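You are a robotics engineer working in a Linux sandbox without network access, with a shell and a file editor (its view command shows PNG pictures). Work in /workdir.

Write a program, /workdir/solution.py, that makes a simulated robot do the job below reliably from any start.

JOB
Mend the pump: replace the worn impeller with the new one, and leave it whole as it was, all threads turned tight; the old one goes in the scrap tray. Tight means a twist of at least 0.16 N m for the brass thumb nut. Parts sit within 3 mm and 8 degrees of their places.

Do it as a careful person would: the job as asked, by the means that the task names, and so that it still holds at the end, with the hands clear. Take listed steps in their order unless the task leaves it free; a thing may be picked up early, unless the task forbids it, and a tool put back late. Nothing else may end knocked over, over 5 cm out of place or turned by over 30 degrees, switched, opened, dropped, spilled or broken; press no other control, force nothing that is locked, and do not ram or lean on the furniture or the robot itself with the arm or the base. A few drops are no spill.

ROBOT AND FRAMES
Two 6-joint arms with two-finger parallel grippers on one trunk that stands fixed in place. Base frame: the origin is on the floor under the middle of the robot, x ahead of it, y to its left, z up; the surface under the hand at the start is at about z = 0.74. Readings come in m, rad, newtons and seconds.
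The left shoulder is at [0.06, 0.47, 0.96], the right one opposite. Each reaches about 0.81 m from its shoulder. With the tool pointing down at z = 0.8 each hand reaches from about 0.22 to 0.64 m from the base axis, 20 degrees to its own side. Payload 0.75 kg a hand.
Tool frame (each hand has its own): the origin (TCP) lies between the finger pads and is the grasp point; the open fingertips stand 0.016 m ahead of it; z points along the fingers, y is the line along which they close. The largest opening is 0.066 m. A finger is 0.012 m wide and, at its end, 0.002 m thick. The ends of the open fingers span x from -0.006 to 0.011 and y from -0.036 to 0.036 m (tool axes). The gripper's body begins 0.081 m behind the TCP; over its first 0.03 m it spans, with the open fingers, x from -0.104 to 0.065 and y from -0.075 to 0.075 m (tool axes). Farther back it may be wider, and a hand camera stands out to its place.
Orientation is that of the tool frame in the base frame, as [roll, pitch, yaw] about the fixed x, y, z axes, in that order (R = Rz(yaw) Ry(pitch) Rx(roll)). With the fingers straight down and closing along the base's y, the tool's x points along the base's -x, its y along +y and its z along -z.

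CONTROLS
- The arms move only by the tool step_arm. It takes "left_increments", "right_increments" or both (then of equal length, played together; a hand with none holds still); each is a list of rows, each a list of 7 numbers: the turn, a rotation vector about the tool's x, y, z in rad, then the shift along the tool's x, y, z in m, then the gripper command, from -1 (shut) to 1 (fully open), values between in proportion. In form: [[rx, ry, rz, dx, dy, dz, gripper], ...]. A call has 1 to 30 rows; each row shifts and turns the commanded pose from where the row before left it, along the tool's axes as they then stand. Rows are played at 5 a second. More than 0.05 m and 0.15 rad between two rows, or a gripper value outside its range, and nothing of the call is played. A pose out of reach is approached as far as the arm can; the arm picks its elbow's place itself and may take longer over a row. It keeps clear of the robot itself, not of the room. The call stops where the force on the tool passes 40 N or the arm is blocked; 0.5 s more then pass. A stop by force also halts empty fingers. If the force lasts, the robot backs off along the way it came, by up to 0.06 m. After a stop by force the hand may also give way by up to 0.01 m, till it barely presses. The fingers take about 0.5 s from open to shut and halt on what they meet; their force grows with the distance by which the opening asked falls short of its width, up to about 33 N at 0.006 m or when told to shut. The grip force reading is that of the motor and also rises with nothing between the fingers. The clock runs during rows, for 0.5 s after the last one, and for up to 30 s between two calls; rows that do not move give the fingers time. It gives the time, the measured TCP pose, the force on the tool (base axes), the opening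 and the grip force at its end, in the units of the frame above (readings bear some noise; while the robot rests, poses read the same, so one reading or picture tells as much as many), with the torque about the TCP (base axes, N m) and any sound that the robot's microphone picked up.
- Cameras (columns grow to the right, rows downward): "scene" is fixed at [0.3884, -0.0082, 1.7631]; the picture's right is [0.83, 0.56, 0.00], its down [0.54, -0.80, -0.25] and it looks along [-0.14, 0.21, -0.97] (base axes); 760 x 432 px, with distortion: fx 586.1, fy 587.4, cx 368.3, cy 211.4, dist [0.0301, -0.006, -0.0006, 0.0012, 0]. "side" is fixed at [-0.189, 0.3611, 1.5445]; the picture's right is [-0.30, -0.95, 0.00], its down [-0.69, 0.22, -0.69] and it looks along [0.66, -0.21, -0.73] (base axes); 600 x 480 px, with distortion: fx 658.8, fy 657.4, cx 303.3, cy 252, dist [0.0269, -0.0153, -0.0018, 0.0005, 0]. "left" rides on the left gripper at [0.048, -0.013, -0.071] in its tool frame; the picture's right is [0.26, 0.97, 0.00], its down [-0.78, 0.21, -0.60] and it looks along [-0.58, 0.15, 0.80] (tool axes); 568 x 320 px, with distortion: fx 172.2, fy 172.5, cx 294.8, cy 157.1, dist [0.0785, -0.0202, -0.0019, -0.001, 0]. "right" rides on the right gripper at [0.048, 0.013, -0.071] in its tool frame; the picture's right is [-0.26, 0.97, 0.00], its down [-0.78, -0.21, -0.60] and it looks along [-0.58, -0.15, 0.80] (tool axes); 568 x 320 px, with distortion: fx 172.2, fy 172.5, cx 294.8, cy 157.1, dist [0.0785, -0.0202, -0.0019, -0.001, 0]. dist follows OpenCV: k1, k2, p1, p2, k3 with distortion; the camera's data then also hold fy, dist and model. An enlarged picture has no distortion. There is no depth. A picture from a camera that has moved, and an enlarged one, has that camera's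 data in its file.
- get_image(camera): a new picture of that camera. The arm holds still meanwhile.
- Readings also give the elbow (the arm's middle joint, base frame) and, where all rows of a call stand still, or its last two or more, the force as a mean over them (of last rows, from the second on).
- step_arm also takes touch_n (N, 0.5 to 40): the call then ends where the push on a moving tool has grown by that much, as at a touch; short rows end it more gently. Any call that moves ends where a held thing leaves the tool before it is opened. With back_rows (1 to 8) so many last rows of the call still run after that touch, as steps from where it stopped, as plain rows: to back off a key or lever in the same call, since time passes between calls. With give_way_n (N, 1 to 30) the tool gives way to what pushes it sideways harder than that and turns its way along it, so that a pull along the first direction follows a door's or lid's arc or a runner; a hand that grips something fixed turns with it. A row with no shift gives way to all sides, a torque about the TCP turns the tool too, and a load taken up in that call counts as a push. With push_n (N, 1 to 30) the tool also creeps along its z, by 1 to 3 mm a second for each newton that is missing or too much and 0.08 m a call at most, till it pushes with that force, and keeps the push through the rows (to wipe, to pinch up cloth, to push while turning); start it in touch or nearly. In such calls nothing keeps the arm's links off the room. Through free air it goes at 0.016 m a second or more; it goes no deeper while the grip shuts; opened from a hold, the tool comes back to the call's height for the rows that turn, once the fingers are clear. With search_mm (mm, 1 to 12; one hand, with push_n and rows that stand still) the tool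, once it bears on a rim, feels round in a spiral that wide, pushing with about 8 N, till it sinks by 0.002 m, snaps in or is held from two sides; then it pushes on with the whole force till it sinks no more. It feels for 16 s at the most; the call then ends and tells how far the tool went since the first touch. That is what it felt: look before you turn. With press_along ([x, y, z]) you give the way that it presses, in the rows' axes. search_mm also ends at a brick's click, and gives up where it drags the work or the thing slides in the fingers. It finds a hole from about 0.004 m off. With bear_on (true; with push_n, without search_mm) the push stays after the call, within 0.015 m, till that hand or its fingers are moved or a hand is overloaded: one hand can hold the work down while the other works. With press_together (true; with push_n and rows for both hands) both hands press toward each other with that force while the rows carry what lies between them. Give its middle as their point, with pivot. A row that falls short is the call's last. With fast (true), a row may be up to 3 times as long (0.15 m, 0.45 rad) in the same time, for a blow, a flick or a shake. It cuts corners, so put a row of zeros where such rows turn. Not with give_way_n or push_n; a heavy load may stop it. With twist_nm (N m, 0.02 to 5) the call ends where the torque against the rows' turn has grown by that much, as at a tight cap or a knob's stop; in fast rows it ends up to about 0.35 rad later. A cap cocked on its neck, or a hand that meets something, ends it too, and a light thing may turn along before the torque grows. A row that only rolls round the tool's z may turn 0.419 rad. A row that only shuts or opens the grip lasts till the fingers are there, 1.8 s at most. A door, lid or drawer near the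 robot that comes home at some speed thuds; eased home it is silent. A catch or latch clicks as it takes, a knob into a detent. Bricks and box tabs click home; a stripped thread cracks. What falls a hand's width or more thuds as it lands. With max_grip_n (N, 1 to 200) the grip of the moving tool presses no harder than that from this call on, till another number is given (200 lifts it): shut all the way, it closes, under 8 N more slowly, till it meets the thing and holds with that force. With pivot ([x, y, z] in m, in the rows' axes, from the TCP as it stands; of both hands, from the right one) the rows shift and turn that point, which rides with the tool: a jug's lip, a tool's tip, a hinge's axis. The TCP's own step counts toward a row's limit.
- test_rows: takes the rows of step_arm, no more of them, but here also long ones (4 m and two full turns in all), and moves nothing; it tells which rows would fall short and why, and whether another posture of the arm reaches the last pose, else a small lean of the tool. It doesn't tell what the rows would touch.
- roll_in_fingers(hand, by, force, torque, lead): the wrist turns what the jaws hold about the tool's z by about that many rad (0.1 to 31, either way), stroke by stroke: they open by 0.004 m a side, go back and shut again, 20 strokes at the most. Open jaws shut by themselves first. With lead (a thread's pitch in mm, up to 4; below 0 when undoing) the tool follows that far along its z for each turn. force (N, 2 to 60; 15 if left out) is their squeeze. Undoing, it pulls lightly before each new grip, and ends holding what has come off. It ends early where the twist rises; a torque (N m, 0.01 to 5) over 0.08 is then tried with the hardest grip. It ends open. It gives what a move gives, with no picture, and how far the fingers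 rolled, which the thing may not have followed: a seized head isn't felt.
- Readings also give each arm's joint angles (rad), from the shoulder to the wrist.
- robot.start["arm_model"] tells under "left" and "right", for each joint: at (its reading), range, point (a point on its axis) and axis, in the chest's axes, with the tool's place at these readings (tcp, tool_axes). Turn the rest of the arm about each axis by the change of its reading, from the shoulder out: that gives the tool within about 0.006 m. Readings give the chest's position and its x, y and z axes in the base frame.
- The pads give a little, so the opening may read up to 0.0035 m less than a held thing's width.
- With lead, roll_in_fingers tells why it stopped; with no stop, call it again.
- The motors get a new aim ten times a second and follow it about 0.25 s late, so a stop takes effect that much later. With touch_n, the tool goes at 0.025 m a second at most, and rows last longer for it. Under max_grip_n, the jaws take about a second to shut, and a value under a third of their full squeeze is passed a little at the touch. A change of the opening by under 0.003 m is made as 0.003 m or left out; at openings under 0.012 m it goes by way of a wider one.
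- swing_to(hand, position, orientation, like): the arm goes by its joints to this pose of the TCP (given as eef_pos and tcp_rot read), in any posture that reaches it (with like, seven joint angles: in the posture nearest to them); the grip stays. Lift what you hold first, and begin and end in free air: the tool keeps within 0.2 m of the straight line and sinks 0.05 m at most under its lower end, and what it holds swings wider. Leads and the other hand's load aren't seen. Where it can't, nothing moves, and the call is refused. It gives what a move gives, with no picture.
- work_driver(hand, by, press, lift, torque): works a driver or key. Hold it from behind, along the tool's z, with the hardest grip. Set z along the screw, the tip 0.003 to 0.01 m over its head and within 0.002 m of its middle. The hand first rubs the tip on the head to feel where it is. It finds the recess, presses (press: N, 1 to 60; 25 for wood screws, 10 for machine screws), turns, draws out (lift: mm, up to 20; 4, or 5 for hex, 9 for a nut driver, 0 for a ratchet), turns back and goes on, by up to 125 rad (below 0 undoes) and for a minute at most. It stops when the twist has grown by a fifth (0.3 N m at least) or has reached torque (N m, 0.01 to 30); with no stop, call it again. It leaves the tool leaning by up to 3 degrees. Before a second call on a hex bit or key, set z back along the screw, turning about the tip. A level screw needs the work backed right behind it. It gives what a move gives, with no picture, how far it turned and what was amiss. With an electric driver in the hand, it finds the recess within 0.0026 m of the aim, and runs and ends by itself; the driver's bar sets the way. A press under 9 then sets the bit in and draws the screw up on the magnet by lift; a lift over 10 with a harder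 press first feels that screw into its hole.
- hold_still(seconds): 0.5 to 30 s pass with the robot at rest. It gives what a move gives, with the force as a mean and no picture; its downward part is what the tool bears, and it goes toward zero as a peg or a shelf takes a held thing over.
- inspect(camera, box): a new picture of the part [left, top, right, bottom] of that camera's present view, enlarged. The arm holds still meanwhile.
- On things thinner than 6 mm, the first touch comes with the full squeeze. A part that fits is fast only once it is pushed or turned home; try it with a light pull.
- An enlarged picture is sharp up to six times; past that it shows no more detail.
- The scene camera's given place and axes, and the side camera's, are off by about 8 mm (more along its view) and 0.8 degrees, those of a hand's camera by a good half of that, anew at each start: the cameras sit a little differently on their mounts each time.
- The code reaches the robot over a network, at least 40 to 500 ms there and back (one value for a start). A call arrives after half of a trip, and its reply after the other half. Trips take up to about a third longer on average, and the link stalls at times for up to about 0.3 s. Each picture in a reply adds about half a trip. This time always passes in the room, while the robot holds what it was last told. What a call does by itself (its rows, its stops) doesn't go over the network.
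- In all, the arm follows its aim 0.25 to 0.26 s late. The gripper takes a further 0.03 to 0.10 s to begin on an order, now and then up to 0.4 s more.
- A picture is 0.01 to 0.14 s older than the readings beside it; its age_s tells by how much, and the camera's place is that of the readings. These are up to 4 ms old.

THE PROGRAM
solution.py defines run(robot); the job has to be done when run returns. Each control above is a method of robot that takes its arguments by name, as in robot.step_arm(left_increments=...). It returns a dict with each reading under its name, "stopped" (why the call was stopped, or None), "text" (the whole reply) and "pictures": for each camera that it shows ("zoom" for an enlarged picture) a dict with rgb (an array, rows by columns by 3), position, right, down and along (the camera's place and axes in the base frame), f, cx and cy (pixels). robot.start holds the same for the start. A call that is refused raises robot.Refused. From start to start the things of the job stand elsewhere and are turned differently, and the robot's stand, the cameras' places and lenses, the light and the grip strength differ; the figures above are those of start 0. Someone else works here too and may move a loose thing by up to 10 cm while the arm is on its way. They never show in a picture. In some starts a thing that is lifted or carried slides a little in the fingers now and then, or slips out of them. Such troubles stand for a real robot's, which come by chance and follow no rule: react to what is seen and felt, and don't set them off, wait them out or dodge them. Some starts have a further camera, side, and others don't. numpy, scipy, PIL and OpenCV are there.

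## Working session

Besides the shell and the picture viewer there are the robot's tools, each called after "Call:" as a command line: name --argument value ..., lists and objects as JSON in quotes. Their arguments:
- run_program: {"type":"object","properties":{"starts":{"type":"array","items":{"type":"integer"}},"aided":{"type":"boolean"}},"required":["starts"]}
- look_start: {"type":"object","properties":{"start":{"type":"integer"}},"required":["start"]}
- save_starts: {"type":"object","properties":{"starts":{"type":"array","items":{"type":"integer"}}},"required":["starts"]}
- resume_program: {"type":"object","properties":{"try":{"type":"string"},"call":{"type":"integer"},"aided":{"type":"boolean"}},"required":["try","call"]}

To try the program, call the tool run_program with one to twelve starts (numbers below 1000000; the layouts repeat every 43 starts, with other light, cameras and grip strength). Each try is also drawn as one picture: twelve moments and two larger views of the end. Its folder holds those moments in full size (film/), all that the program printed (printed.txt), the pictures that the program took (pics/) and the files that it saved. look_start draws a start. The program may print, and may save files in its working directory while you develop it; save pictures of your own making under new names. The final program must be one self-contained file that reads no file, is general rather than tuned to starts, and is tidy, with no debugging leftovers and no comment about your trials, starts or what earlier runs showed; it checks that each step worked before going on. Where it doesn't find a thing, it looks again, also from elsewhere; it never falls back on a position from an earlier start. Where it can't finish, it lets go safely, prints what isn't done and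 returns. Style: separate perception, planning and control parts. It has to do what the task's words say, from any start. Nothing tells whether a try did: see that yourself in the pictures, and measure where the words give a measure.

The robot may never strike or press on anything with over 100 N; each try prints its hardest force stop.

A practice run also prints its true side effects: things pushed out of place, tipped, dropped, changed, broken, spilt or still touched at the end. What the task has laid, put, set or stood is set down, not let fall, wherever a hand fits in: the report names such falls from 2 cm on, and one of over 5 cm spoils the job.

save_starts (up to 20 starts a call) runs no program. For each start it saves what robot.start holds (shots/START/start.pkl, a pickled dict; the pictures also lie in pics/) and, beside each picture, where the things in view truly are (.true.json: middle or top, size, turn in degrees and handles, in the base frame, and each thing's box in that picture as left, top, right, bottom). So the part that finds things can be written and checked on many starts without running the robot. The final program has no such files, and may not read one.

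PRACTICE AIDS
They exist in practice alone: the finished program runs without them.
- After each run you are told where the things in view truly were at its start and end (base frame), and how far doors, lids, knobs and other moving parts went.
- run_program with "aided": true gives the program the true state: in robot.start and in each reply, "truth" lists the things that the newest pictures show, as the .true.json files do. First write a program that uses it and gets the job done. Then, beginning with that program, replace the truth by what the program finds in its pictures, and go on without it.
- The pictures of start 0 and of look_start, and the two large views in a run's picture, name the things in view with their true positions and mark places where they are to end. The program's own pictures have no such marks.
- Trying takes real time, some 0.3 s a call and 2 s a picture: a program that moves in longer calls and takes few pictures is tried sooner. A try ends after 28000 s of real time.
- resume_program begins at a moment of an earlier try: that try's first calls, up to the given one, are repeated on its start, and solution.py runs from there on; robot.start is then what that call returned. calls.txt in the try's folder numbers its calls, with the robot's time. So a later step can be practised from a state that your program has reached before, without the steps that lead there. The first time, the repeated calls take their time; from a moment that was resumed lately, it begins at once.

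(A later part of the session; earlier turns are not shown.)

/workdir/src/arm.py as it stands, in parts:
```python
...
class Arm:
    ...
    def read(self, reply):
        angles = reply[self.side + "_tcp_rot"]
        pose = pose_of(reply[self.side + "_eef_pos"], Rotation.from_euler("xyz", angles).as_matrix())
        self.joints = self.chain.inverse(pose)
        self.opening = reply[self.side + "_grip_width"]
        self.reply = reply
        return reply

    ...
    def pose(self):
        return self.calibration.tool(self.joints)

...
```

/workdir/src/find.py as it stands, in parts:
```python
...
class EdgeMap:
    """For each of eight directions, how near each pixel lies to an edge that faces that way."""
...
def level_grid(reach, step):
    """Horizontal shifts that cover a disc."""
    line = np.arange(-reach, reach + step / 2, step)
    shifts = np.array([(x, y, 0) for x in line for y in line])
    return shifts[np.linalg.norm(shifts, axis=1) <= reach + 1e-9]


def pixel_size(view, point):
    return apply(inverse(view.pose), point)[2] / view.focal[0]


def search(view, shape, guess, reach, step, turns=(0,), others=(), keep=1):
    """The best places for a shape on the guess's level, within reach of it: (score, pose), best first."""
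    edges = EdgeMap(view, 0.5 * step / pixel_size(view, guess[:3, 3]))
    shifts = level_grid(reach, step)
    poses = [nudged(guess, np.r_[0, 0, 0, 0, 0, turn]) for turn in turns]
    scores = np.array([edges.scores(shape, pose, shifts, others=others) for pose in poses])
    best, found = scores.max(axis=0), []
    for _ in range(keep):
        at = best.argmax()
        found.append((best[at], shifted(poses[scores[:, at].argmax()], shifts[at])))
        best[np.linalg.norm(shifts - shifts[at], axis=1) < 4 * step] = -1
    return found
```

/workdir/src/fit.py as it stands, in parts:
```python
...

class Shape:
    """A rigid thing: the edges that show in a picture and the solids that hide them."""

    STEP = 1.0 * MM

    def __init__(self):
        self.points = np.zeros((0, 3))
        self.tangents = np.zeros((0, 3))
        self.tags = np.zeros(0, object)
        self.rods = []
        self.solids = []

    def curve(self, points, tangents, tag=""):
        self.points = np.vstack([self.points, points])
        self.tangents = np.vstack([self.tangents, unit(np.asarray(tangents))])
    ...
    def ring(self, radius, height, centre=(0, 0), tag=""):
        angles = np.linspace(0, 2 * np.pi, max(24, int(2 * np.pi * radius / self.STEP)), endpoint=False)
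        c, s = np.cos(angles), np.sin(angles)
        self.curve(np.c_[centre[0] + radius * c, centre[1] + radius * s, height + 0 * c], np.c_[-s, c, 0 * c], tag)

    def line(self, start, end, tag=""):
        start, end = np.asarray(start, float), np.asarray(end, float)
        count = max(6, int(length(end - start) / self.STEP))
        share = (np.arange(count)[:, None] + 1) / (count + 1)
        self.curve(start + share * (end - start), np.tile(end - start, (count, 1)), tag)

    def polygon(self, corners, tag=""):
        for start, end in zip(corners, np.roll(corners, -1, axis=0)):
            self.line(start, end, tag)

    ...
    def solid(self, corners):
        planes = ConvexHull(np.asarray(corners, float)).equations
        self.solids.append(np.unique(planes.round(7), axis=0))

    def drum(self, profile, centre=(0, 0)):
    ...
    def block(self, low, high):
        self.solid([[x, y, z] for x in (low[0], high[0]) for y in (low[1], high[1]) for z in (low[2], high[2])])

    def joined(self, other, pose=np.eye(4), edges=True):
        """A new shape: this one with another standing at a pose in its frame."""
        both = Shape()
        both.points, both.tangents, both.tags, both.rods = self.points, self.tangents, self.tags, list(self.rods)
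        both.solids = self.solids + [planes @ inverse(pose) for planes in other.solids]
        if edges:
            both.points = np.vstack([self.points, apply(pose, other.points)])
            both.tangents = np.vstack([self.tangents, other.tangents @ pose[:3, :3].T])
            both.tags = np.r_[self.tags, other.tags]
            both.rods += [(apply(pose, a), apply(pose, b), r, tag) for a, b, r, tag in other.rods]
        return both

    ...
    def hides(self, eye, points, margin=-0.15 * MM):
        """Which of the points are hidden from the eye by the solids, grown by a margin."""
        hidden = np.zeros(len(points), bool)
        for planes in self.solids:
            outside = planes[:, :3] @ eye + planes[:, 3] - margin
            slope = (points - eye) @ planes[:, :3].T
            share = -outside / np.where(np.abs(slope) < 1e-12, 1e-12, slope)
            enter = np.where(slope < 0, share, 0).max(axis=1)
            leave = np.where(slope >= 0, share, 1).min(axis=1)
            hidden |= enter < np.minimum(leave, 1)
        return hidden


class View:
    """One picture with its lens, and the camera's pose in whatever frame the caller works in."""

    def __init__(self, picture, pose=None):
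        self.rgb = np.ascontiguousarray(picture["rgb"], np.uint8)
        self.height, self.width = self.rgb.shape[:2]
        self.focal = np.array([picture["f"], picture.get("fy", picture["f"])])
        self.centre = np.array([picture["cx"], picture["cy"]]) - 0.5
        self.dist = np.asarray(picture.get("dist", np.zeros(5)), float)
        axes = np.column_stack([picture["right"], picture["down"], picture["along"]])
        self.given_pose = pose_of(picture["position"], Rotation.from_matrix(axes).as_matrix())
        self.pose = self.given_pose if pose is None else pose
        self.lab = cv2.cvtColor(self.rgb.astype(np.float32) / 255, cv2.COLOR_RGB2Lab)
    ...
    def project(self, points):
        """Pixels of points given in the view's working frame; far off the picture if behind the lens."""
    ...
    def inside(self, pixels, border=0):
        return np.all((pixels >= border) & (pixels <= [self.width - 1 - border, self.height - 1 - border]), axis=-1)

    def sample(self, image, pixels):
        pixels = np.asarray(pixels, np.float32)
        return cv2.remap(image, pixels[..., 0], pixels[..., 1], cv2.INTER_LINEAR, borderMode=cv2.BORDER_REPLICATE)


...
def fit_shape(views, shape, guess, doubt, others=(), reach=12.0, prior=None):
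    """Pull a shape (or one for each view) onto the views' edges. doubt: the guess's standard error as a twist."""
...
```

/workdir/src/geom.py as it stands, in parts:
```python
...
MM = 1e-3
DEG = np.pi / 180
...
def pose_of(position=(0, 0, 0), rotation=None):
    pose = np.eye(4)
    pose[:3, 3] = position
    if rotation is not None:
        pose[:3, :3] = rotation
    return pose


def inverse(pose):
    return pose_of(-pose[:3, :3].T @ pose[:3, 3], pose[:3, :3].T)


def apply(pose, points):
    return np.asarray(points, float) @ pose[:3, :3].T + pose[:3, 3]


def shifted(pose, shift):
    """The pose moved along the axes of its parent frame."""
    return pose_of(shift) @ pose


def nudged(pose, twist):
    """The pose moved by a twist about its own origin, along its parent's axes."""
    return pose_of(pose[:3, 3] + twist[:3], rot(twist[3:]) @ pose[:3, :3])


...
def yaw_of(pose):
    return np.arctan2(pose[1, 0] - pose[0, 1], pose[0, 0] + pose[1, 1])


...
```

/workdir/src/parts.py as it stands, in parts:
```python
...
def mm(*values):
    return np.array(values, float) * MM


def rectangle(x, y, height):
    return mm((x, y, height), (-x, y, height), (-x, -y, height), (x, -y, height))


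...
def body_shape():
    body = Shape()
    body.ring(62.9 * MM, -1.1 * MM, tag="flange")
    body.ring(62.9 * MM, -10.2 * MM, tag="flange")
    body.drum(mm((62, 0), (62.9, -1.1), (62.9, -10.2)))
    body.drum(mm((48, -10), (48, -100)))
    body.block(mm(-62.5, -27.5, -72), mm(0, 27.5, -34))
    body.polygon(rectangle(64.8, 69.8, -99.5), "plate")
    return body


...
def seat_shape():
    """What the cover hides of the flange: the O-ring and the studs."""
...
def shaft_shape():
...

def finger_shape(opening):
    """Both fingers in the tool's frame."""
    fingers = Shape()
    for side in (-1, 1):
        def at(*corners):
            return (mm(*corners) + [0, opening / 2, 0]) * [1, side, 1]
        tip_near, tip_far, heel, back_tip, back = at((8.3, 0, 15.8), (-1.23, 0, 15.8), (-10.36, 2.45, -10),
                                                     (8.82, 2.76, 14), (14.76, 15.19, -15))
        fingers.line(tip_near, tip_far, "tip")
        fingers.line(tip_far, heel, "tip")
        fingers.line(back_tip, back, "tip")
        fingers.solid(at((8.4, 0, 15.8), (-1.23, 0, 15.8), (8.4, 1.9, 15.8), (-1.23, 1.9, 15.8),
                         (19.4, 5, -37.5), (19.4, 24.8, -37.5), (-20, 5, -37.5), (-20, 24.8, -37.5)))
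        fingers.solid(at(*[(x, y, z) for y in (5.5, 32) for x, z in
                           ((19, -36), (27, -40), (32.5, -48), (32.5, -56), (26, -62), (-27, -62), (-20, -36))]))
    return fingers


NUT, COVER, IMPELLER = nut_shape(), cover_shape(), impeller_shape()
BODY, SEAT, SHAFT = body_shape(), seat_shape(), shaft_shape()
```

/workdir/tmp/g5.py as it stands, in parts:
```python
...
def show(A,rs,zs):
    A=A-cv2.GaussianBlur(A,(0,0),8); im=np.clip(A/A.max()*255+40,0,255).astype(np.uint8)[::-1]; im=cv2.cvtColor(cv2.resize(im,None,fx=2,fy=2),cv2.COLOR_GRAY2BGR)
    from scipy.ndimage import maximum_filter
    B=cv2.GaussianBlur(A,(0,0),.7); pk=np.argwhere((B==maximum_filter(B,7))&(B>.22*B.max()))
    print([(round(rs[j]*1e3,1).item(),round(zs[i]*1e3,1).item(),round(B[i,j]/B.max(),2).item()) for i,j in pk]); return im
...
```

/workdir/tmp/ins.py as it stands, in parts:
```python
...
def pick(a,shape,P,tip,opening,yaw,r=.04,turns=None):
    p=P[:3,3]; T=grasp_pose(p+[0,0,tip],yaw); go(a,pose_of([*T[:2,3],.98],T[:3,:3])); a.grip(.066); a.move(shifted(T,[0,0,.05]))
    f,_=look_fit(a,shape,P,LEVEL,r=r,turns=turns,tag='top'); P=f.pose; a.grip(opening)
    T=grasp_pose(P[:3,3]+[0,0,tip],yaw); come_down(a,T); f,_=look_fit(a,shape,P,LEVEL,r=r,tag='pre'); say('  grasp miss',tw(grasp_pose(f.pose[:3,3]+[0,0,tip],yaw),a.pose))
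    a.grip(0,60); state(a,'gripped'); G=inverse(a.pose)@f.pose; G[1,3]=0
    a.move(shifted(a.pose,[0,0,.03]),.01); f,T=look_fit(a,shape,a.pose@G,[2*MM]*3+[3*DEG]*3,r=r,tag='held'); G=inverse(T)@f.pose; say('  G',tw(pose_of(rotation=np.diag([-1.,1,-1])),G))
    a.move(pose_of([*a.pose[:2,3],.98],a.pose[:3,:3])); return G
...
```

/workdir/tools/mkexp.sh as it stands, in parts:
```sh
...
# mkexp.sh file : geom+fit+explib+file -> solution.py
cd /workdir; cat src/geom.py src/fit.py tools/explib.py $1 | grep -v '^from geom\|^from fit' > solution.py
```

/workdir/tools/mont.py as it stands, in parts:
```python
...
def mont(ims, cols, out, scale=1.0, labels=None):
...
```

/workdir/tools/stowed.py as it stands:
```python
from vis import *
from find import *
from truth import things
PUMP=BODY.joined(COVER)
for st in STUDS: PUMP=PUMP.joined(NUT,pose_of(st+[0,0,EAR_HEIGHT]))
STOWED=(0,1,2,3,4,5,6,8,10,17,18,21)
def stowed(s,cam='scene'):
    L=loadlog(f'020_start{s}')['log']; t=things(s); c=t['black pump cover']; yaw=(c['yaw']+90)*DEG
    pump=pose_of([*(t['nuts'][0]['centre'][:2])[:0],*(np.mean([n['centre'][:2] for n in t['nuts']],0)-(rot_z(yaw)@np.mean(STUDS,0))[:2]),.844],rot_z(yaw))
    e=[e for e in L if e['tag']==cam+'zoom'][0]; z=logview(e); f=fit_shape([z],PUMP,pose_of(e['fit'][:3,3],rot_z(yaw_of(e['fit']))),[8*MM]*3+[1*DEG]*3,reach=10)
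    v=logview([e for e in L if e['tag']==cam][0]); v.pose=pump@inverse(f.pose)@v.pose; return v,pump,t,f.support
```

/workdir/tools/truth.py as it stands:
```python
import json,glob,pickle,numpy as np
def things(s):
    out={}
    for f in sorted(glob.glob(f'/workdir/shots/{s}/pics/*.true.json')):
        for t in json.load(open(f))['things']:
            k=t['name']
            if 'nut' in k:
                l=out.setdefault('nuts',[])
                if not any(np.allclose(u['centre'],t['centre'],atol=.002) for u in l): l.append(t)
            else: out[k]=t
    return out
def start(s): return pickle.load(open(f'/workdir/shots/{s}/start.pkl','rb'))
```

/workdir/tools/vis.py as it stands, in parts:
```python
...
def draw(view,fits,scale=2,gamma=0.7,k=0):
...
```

View /workdir/tmp/m.png

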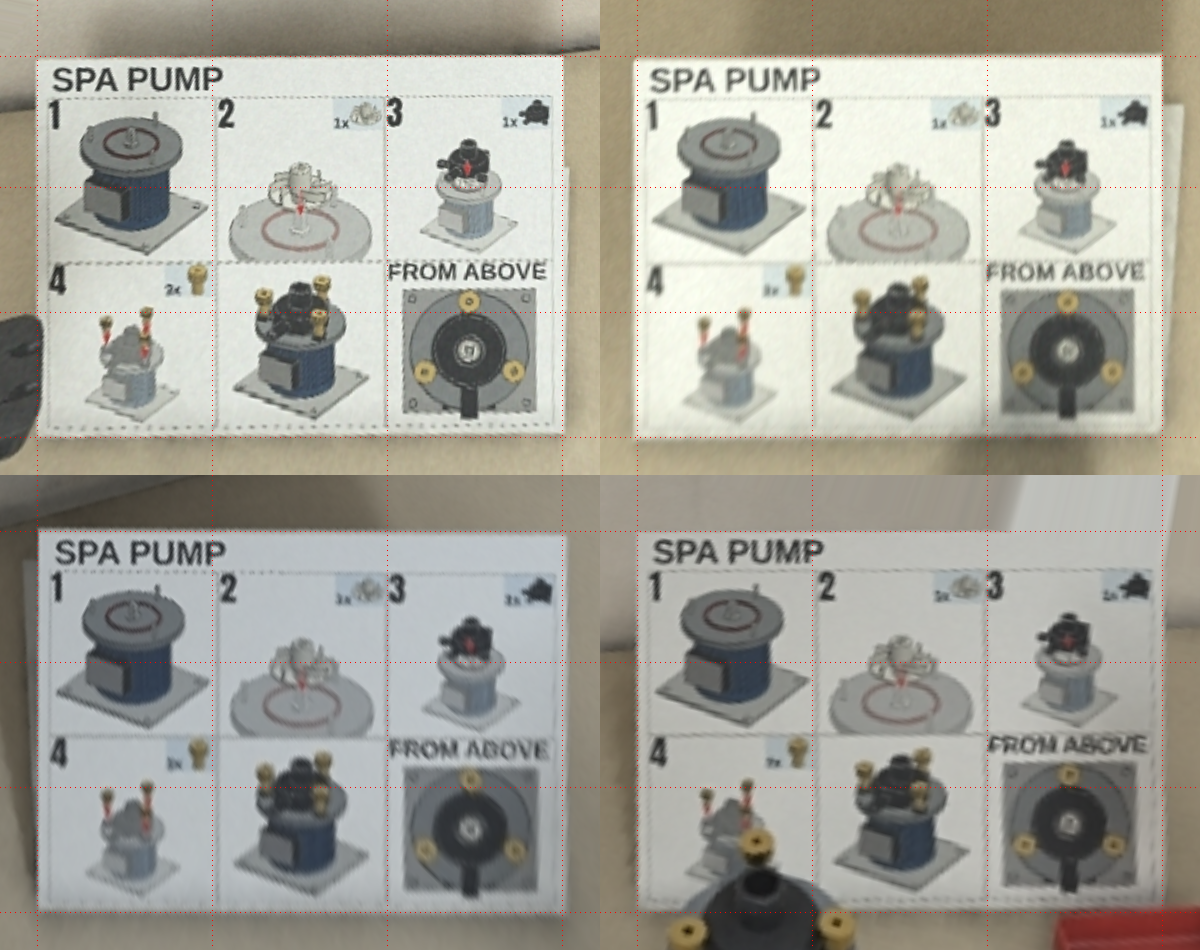

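```bash
cd /workdir
mkdir -p old; cp -r src old/src_c3
python - <<'E'
import re
s=open('src/fit.py').read()
s=s.replace('''class Shape:
    """A rigid thing: the edges that show in a picture and the solids that hide them."""

    STEP = 1.0 * MM

    def __init__(self):
        self.points''','''class Solid:
    """A convex body."""

    def __init__(self, corners, planes=None):
        self.corners = np.asarray(corners, float)
        self.planes = np.unique(ConvexHull(self.corners).equations.round(7), axis=0) if planes is None else planes
        self.low, self.high = self.corners.min(axis=0), self.corners.max(axis=0)

    def moved(self, pose):
        return Solid(apply(pose, self.corners), self.planes @ inverse(pose))


class Shape:
    """A rigid thing: the edges that show in a picture and the solids that hide them."""

    def __init__(self, step=1.0 * MM):
        self.step = step
        self.points''')
s=s.replace('self.STEP','self.step')
s=s.replace('''        planes = ConvexHull(np.asarray(corners, float)).equations
        self.solids.append(np.unique(planes.round(7), axis=0))
''','''        self.solids.append(Solid(corners))
''')
s=s.replace("[planes @ inverse(pose) for planes in other.solids]","[solid.moved(pose) for solid in other.solids]")
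s=s.replace('''        for planes in self.solids:
            outside = planes[:, :3] @ eye + planes[:, 3] - margin
            slope = (points - eye) @ planes[:, :3].T
''','''        for solid in self.solids:
            outside = solid.planes[:, :3] @ eye + solid.planes[:, 3] - margin
            slope = (points - eye) @ solid.planes[:, :3].T
''')
s=s.replace('''        return hidden


class View''','''        return hidden

    def distance(self, points, most):
        """How far each point is from the nearest solid; near corners it is underrated."""
        distance = np.full(len(points), most)
        low, high = points.min(axis=0) - most, points.max(axis=0) + most
        for solid in self.solids:
            if np.all(solid.low < high) and np.all(solid.high > low):
                near = np.all((points > solid.low - most) & (points < solid.high + most), axis=1)
                outside = points[near] @ solid.planes[:, :3].T + solid.planes[:, 3]
                distance[near] = np.minimum(distance[near], outside.max(axis=1))
        return distance


class View''')
open('src/fit.py','w').write(s)

s=open('src/parts.py').read()
s=s.replace('''    body.polygon(rectangle(64.8, 69.8, -99.5), "plate")
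''','''    body.polygon(rectangle(64.8, 69.8, -99.5), "plate")
    body.block(mm(-64.8, -69.8, -104), mm(64.8, 69.8, -99.5))
''')
s=s.replace('''def finger_shape(opening):''','''def tray_shape():
    tray = Shape(2 * MM)
    for inset, height in ((0, 35), (3, 35), (3, 4), (0, 0)):
        for side in (-1, 1):
            tray.line(mm(side * (60 - inset), -65, height), mm(side * (60 - inset), 65, height))
            tray.line(mm(-50, side * (75 - inset), height), mm(50, side * (75 - inset), height))
    tray.block(mm(-60, -75, 0), mm(60, 75, 4))
    for side in (-1, 1):
        tray.block(mm(side * 57, -75, 0), mm(side * 60, 75, 35))
        tray.block(mm(-60, side * 72, 0), mm(60, side * 75, 35))
    return tray


def leaflet_shape():
    """A sheet that leans back by 60 degrees, facing -x."""
    def on_sheet(*places):
        return mm(*[(-96.5 + rise * np.cos(60 * DEG), y, rise * np.sin(60 * DEG)) for y, rise in places])

    leaflet = Shape(5 * MM)
    sheet = on_sheet((210, 1), (-210, 1), (-210, 304), (210, 304))
    leaflet.polygon(sheet)
    leaflet.polygon(on_sheet((-82, 18), (-190, 18), (-190, 119), (-82, 119)))
    leaflet.solid(np.vstack([sheet, mm((97, 210, 0), (97, -210, 0), (97, 210, 263), (97, -210, 263))]))
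    return leaflet


def finger_shape(opening):''')
s=s.replace('''BODY, SEAT, SHAFT = body_shape(), seat_shape(), shaft_shape()
''','''BODY, SEAT, SHAFT = body_shape(), seat_shape(), shaft_shape()
TRAY, LEAFLET = tray_shape(), leaflet_shape()
''')
open('src/parts.py','w').write(s)

s=open('src/find.py').read()
i=s.index('def search(')
s=s[:i]+'''def search(view, shape, guess, reach, step, turns=(0,), others=(), keep=1, allowed=None):
    """The best poses for a shape on the guess's level, within reach of it, best first."""
    shifts = level_grid(reach, step)
    if allowed is not None:
        shifts = shifts[allowed(guess[:3, 3] + shifts)]
    if len(shifts) == 0:
        return []
    edges = EdgeMap(view, 0.5 * step / pixel_size(view, guess[:3, 3]))
    poses = [nudged(guess, np.r_[0, 0, 0, 0, 0, turn]) for turn in turns]
    scores = np.array([edges.scores(shape, pose, shifts, others=others) for pose in poses])
    best, found = scores.max(axis=0), []
    while len(found) < keep and best.max() > -1:
        at = best.argmax()
        found.append(shifted(poses[scores[:, at].argmax()], shifts[at]))
        best[np.linalg.norm(shifts - shifts[at], axis=1) < 4 * step] = -1
    return found
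'''
open('src/find.py','w').write(s)
E
cat > tmp/s1.py <<'E'
import sys,time; sys.path[:0]=['/workdir/src','/workdir/tools']
from stowed import *
D=pickle.load(open('tmp/stowed.pkl','rb'))
ims=[]
def tint(view,points):
    c=np.log(view.sample(cv2.GaussianBlur(view.rgb,(0,0),1.5),view.project(points)[None])[0]+8.)
    return c
for s in STOWED:
    v,pump,t,_=D[s]; base=shifted(pump,[0,0,-.104]); t0=time.time(); oth=[(PUMP,pump,2*MM)]
    L=search(v,LEAFLET,base@pose_of([.22,0,0]),.36,.012,np.arange(-48,49,4)*DEG,keep=2)
    fl=[fit_shape([v],LEAFLET,P,[10*MM,10*MM,2*MM,.3*DEG,.3*DEG,3*DEG],oth,reach=10) for P in L]; t1=time.time()
    def red(p):
        c=v.sample(v.smooth,v.project(p)[None])[0]; return c[:,1]>15
    T=search(v,TRAY,base,.55,.005,np.arange(-90,90,5)*DEG,keep=2,allowed=red)
    ft=[fit_shape([v],TRAY,P,[6*MM,6*MM,2*MM,.3*DEG,.3*DEG,3*DEG],oth,reach=5) for P in T]; t2=time.time()
    obst=Shape().joined(PUMP,pump,False).joined(LEAFLET,fl[0].pose,False).joined(TRAY,ft[0].pose,False)
    def free(p):
        p=p+[0,0,.015]; ok=v.inside(v.project(p)); ok[ok]=obst.distance(p[ok],.03)>.02; ok[ok]=~obst.hides(v.pose[:3,3],p[ok]); return ok
    I=search(v,IMPELLER,base,.42,.004,(0,22.5*DEG),keep=4,allowed=free); t3=time.time()
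    e=lambda P,k:((P[:2,3]-t[k]['centre'][:2])*1e3).round(0) if k in t else None
    print(s,'leaf',[round(f.support,2) for f in fl],e(fl[0].pose,'spa pump leaflet'),'tray',[round(f.support,2) for f in ft],e(ft[0].pose,'scrap tray'),round(yaw_of(ft[0].pose)/DEG),'imp',[e(P,'new impeller') for P in I[:3]],'t %.1f %.1f %.1f'%(t1-t0,t2-t1,t3-t2))
    ims.append(draw(v,[fl[0],ft[0]],1))
mont(ims,3,'tmp/m.png',.75)
E
python tmp/s1.py
```

```text
Traceback (most recent call last):
  File "/workdir/tmp/s1.py", line 14, in <module>
    T=search(v,TRAY,base,.55,.005,np.arange(-90,90,5)*DEG,keep=2,allowed=red)
  File "/workdir/src/find.py", line 68, in search
    shifts = shifts[allowed(guess[:3, 3] + shifts)]
                    ~~~~~~~^^^^^^^^^^^^^^^^^^^^^^^
  File "/workdir/tmp/s1.py", line 13, in red
    c=v.sample(v.smooth,v.project(p)[None])[0]; return c[:,1]>15
      ~~~~~~~~^^^^^^^^^^^^^^^^^^^^^^^^^^^^^
  File "/workdir/src/fit.py", line 160, in sample
    return cv2.remap(image, pixels[..., 0], pixels[..., 1], cv2.INTER_LINEAR, borderMode=cv2.BORDER_REPLICATE)
           ~~~~~~~~~^^^^^^^^^^^^^^^^^^^^^^^^^^^^^^^^^^^^^^^^^^^^^^^^^^^^^^^^^^^^^^^^^^^^^^^^^^^^^^^^^^^^^^^^^^
cv2.error: OpenCV(4.12.0) /io/opencv/modules/imgproc/src/imgwarp.cpp:1713: error: (-215:Assertion failed) dst.cols < SHRT_MAX && dst.rows < SHRT_MAX && src.cols < SHRT_MAX && src.rows < SHRT_MAX in function 'remap'
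```

```bash
cd /workdir; python - <<'E'
s=open('src/fit.py').read()
s=s.replace('''    def sample(self, image, pixels):''','''    def pick(self, image, points):
        """An image's values at the pixels nearest to where points show."""
        columns, rows = np.rint(np.clip(self.project(points), 0, [self.width - 1, self.height - 1])).astype(int).T
        return image[rows, columns]

    def sample(self, image, pixels):''')
open('src/fit.py','w').write(s)
s=open('tmp/s1.py').read()
s=s.replace("c=v.sample(v.smooth,v.project(p)[None])[0]; return c[:,1]>15","return v.pick(v.smooth,p)[:,1]>15")
open('tmp/s1.py','w').write(s)
E
python tmp/s1.py
```

```text
0 leaf [0.81, 0.6] [ 0. -0.] tray [0.66, 0.57] [-0.  2.] 45 imp [array([-2.,  0.]), array([-98., 292.]), array([-234.,  188.])] t 2.6 2.4 2.6
1 leaf [0.86, 0.48] None tray [0.65, 0.47] [ 1. -2.] 0 imp [array([-2.,  1.]), array([-146.,  289.]), array([10., 13.])] t 3.3 2.3 2.5
2 leaf [0.87, 0.52] [-0.  2.] tray [0.68, 0.63] [-1.  1.] 0 imp [array([-0., -1.]), array([16.,  7.]), array([  4., -17.])] t 3.2 2.2 2.2
3 leaf [0.87, 0.57] [-0. -0.] tray [0.65, 0.58] [1. 0.] 0 imp [array([-0., -1.]), array([16.,  3.]), array([-8., 15.])] t 2.2 2.2 2.2
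4 leaf [0.86, 0.34] [1. 0.] tray [0.7, 0.61] [0. 1.] 0 imp [array([-1., -1.]), array([15., -9.]), array([-17.,   7.])] t 2.7 2.0 2.8
5 leaf [0.87, 0.28] None tray [0.71, 0.64] [1. 0.] 0 imp [array([-2., -1.]), array([ 10., -13.]), array([-10.,  15.])] t 3.3 2.3 2.1
6 leaf [0.87, 0.38] None tray [0.77, 0.75] [ 1. -0.] 0 imp [array([-2.,  2.]), array([  2., -14.]), array([-18.,   2.])] t 3.4 1.8 1.9
8 leaf [0.87, 0.51] None tray [0.75, 0.7] [1. 0.] 0 imp [array([-0.,  0.]), array([-232.,  312.]), array([-8., 16.])] t 2.5 1.7 2.7
10 leaf [0.85, 0.38] [0. 0.] tray [0.68, 0.6] [-1.  3.] -1 imp [array([-1., -1.]), array([-17.,  -1.]), array([11., 11.])] t 3.2 2.5 2.1
17 leaf [0.87, 0.27] None tray [0.61, 0.54] [0. 1.] -1 imp [array([-1., -1.]), array([ 7., 15.]), array([ -1., -17.])] t 3.3 1.5 1.4
18 leaf [0.87, 0.4] [1. 0.] tray [0.64, 0.55] [ 1. -2.] 0 imp [array([-2.,  0.]), array([ 14., -12.]), array([-18.,   0.])] t 1.8 1.5 1.9
21 leaf [0.86, 0.42] [0. 1.] tray [0.66, 0.6] [-1.  1.] 0 imp [array([-2.,  0.]), array([ -6., -16.]), array([ 14., -12.])] t 3.2 1.5 2.1
```

View /workdir/tmp/m.png

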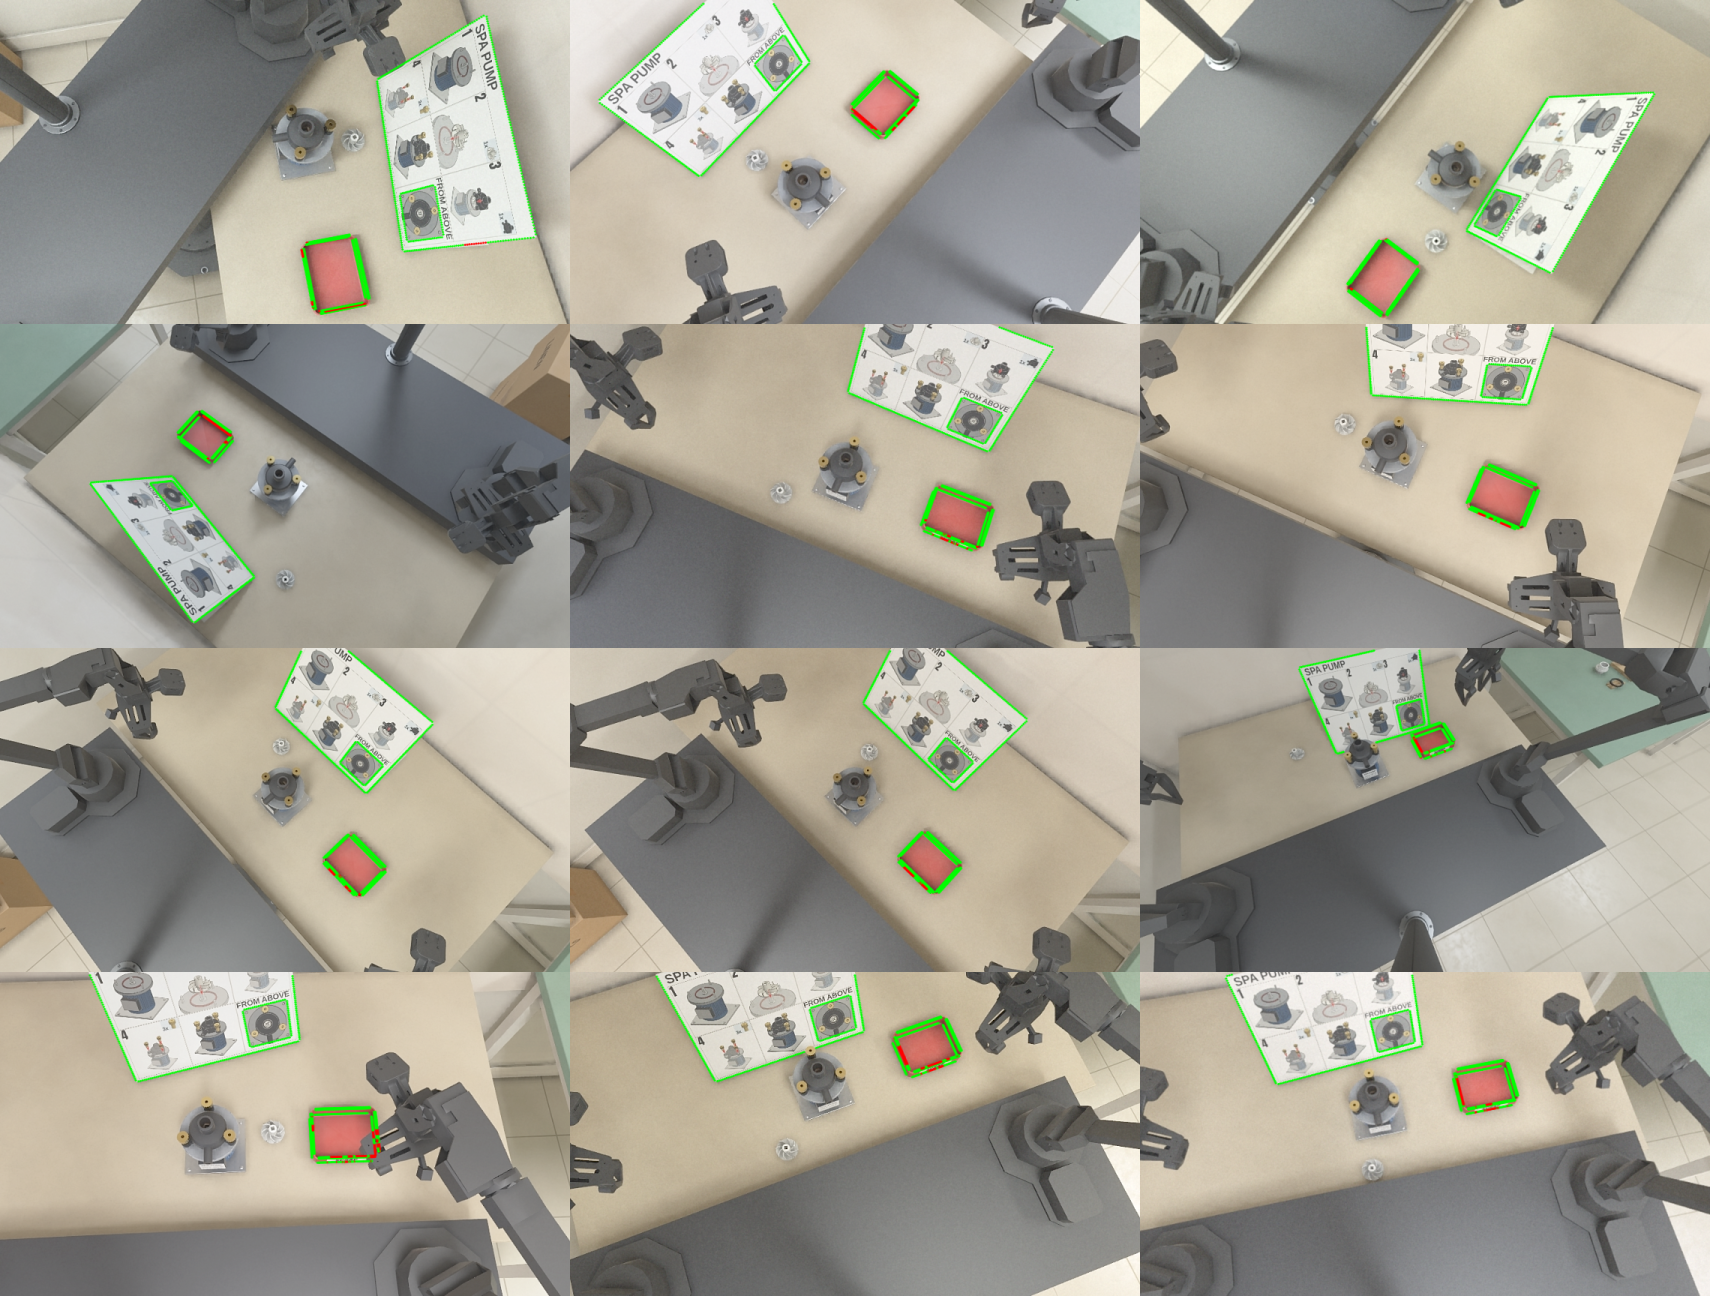

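```bash
cd /workdir; cat > tmp/s2.py <<'E'
import sys,time; sys.path[:0]=['/workdir/src','/workdir/tools']
from stowed import *
D=pickle.load(open('tmp/stowed.pkl','rb'))
def bare_table(view, centre):
    cell, half = 4*MM, 110
    steps = np.arange(-half, half + 1) * cell
    points = centre + np.stack(np.meshgrid(steps, steps, [0], indexing="ij"), axis=-1).reshape(-1, 3)
    shades = np.log(cv2.GaussianBlur(view.rgb.astype(np.float32), (0, 0), 1.2) + 4)
    shades = view.pick(shades, points).reshape(len(steps), len(steps), 3)
    tint = shades - shades.mean(axis=2, keepdims=True)
    contrast = cv2.morphologyEx(shades.mean(axis=2), cv2.MORPH_GRADIENT, np.ones((3, 3)))
    plain = (contrast < 0.09) & view.inside(view.project(points)).reshape(contrast.shape)
    ring = np.abs(np.hypot(*np.meshgrid(steps, steps)) - 0.135) < 0.025
    plain &= np.linalg.norm(tint - np.median(tint[ring & plain], axis=0), axis=2) < 0.07
    plain = cv2.morphologyEx(plain.astype(np.uint8), cv2.MORPH_OPEN, np.ones((3, 3)))
    _, patches = cv2.connectedComponents(plain, connectivity=4)
    counts=np.bincount(patches[ring & (plain>0)]); bare = np.isin(patches, np.flatnonzero(counts > 0.1*counts.sum()))
    room = cv2.distanceTransform(np.pad(bare,1).astype(np.uint8), cv2.DIST_L2, 5)[1:-1,1:-1] * cell
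    return points, room.ravel()
ims=[]
for s in STOWED:
    v,pump,t,_=D[s]; base=shifted(pump,[0,0,-.104]); p,room=bare_table(v,base[:3,3]); im=v.rgb[:,:,::-1].copy()
    for q,r in zip(v.project(p[room>0]),room[room>0]): cv2.circle(im,(int(q[0]),int(q[1])),0,(255,0,0) if r<.04 else (0,200,0))
    ims.append(im)
mont(ims,3,'tmp/m.png',.75)
E
python tmp/s2.py
```

```text
(no output)
```

View /workdir/tmp/m.png

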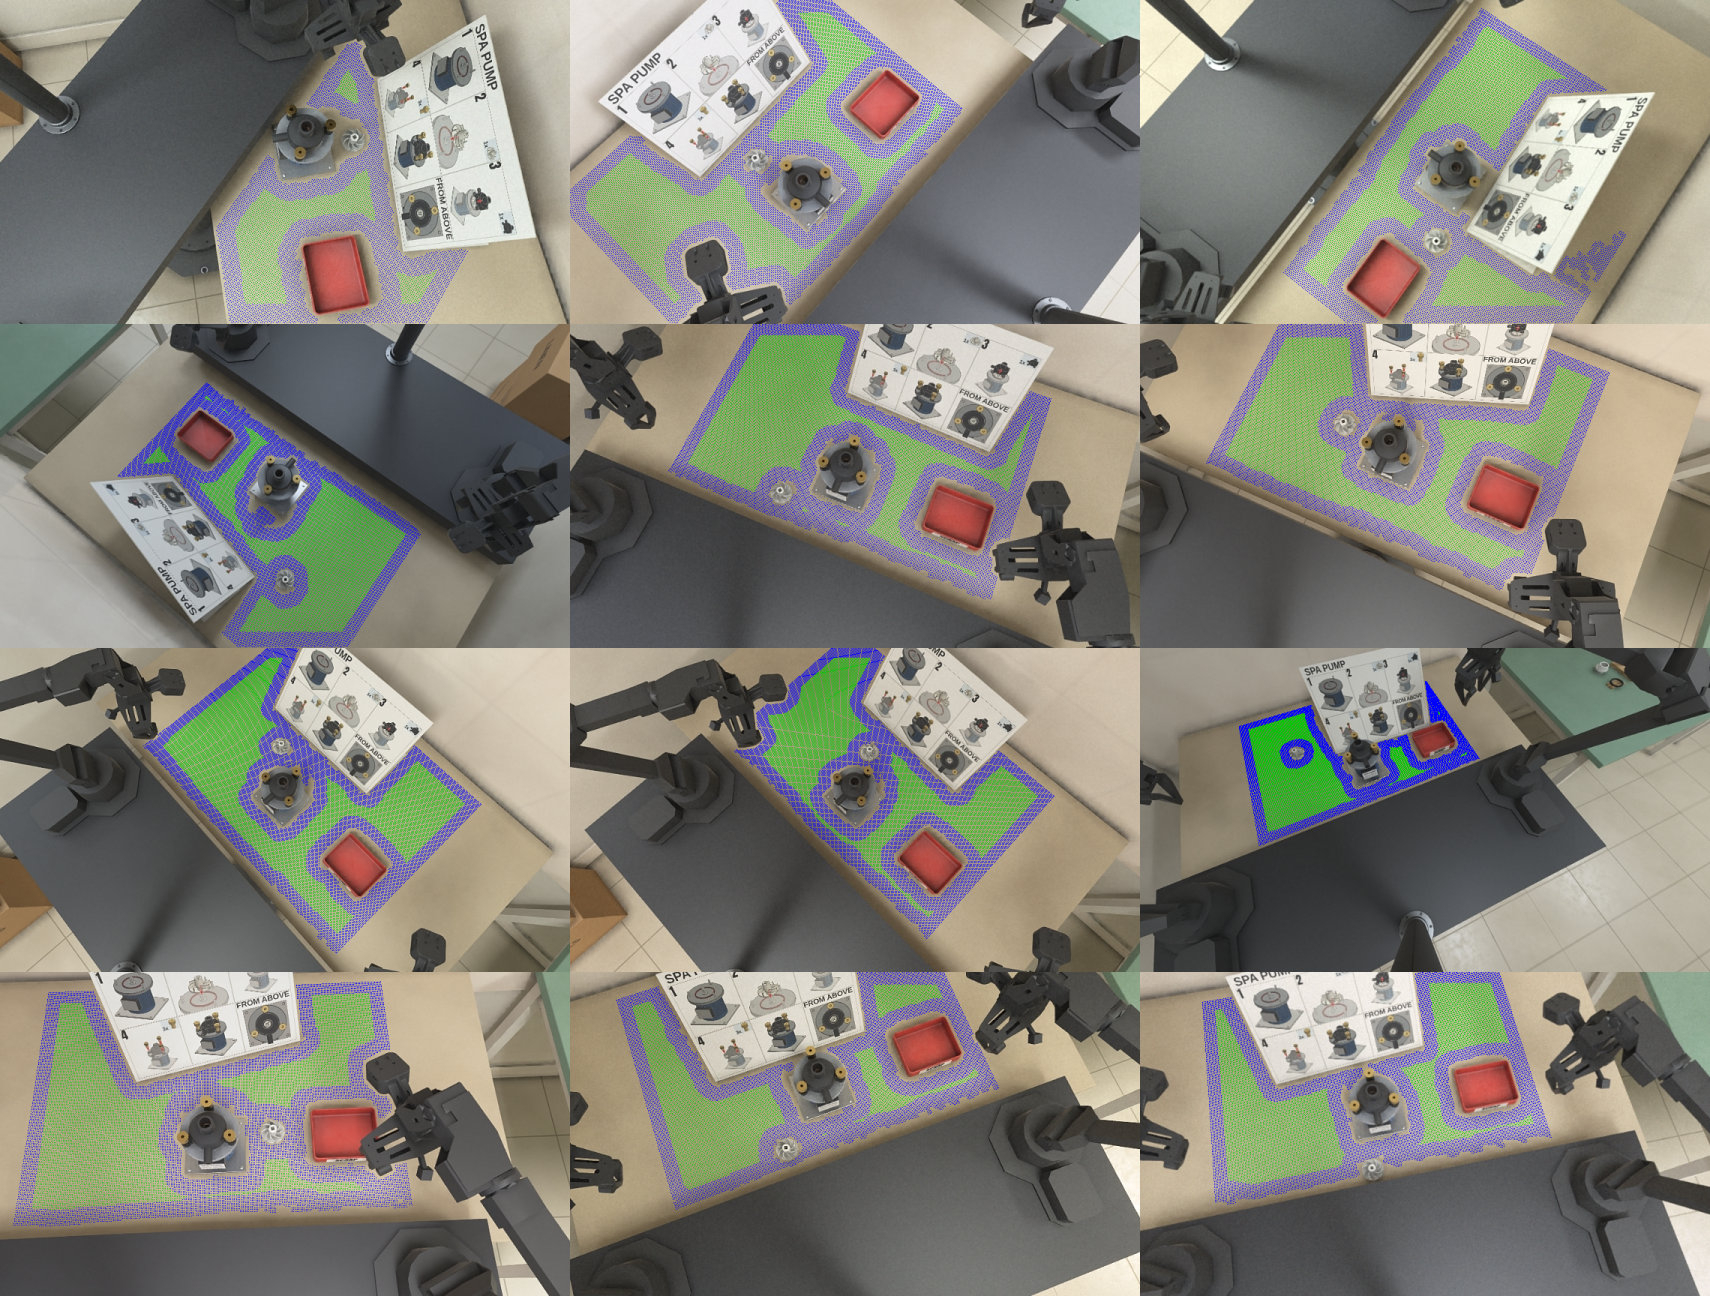

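```bash
cd /workdir; grep -h '|' runs/019*/log.txt | head -5; python - <<'E'
import sys; sys.path[:0]=['/workdir/src','/workdir/tools']
from truth import *
print({(s,things(s).get('worn impeller',{}).get('yaw')) for s in range(60) if 'worn impeller' in things(s)})
print([things(s).get('new impeller',{}).get('yaw') for s in range(60)])
st=start(0); print(st['arm_model']['left']['range'], st['arm_model']['right']['range']); print(st.keys())
E
```

```text
   | stopped in row 9 (left hand): the torque grew by the amount asked; the commanded pose is now the measured one
   | stopped in row 9 (left hand): the torque grew by the amount asked; the commanded pose is now the measured one
   | stopped in row 10 (left hand): the torque grew by the amount asked; the commanded pose is now the measured one
{(25, -90.0), (16, -90.0), (38, -90.0), (49, -90.0), (7, -90.0), (18, -90.0), (29, -90.0), (40, -90.0), (20, -90.0), (31, -90.0), (53, -90.0), (22, -90.0), (55, -90.0), (9, -90.0), (42, -90.0), (11, -90.0), (33, -90.0), (44, -90.0), (2, -90.0), (13, -90.0), (24, -90.0), (35, -90.0), (46, -90.0), (57, -90.0), (15, -90.0), (26, -90.0), (48, -90.0), (6, -90.0), (39, -90.0), (4, -90.0), (37, -90.0), (59, -90.0), (0, -45.0), (17, -90.0), (28, -90.0), (50, -90.0), (8, -90.0), (19, -90.0), (30, -90.0), (41, -90.0), (52, -90.0), (32, -90.0), (1, -90.0), (21, -90.0), (54, -90.0), (12, -90.0), (23, -90.0), (34, -90.0), (56, -90.0), (3, -90.0), (14, -90.0), (36, -90.0), (47, -90.0), (58, -90.0), (5, -90.0), (27, -90.0), (43, -45.0), (51, -90.0)}
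[-27.0, 74.0, 81.0, 136.0, 60.0, 44.0, 109.0, -102.0, -151.0, 78.0, 165.0, 166.0, 87.0, -116.0, -66.0, 23.0, -41.0, -166.0, -108.0, -9.0, -69.0, 165.0, 115.0, 21.0, 23.0, -50.0, 93.0, 154.0, -31.0, -145.0, -52.0, 41.0, 78.0, -15.0, 148.0, 72.0, 173.0, -179.0, 126.0, 92.0, 71.0, -81.0, 128.0, -27.0, 74.0, 81.0, 136.0, 59.0, 44.0, 109.0, -102.0, -151.0, 78.0, 165.0, 166.0, 87.0, -116.0, -66.0, 23.0, -41.0]
[[-3.05433, 3.05433], [-1.81514, 1.22173], [0.0, 0.0], [0.03491, 3.10669], [-3.05433, 3.05433], [-1.8326, 2.19911], [-3.05433, 3.05433]] [[-3.05433, 3.05433], [-1.81514, 1.22173], [0.0, 0.0], [0.03491, 3.10669], [-3.05433, 3.05433], [-1.8326, 2.19911], [-3.05433, 3.05433]]
dict_keys(['stopped', 'text', 't', 'left_eef_pos', 'left_tcp_rot', 'left_ft_force', 'left_torque', 'left_grip_width', 'left_finger_force', 'left_joint angles', 'left_elbow', 'right_eef_pos', 'right_tcp_rot', 'right_ft_force', 'right_torque', 'right_grip_width', 'right_finger_force', 'right_joint angles', 'right_elbow', 'chest position', 'chest axes', 'pictures', 'arm_model'])
```

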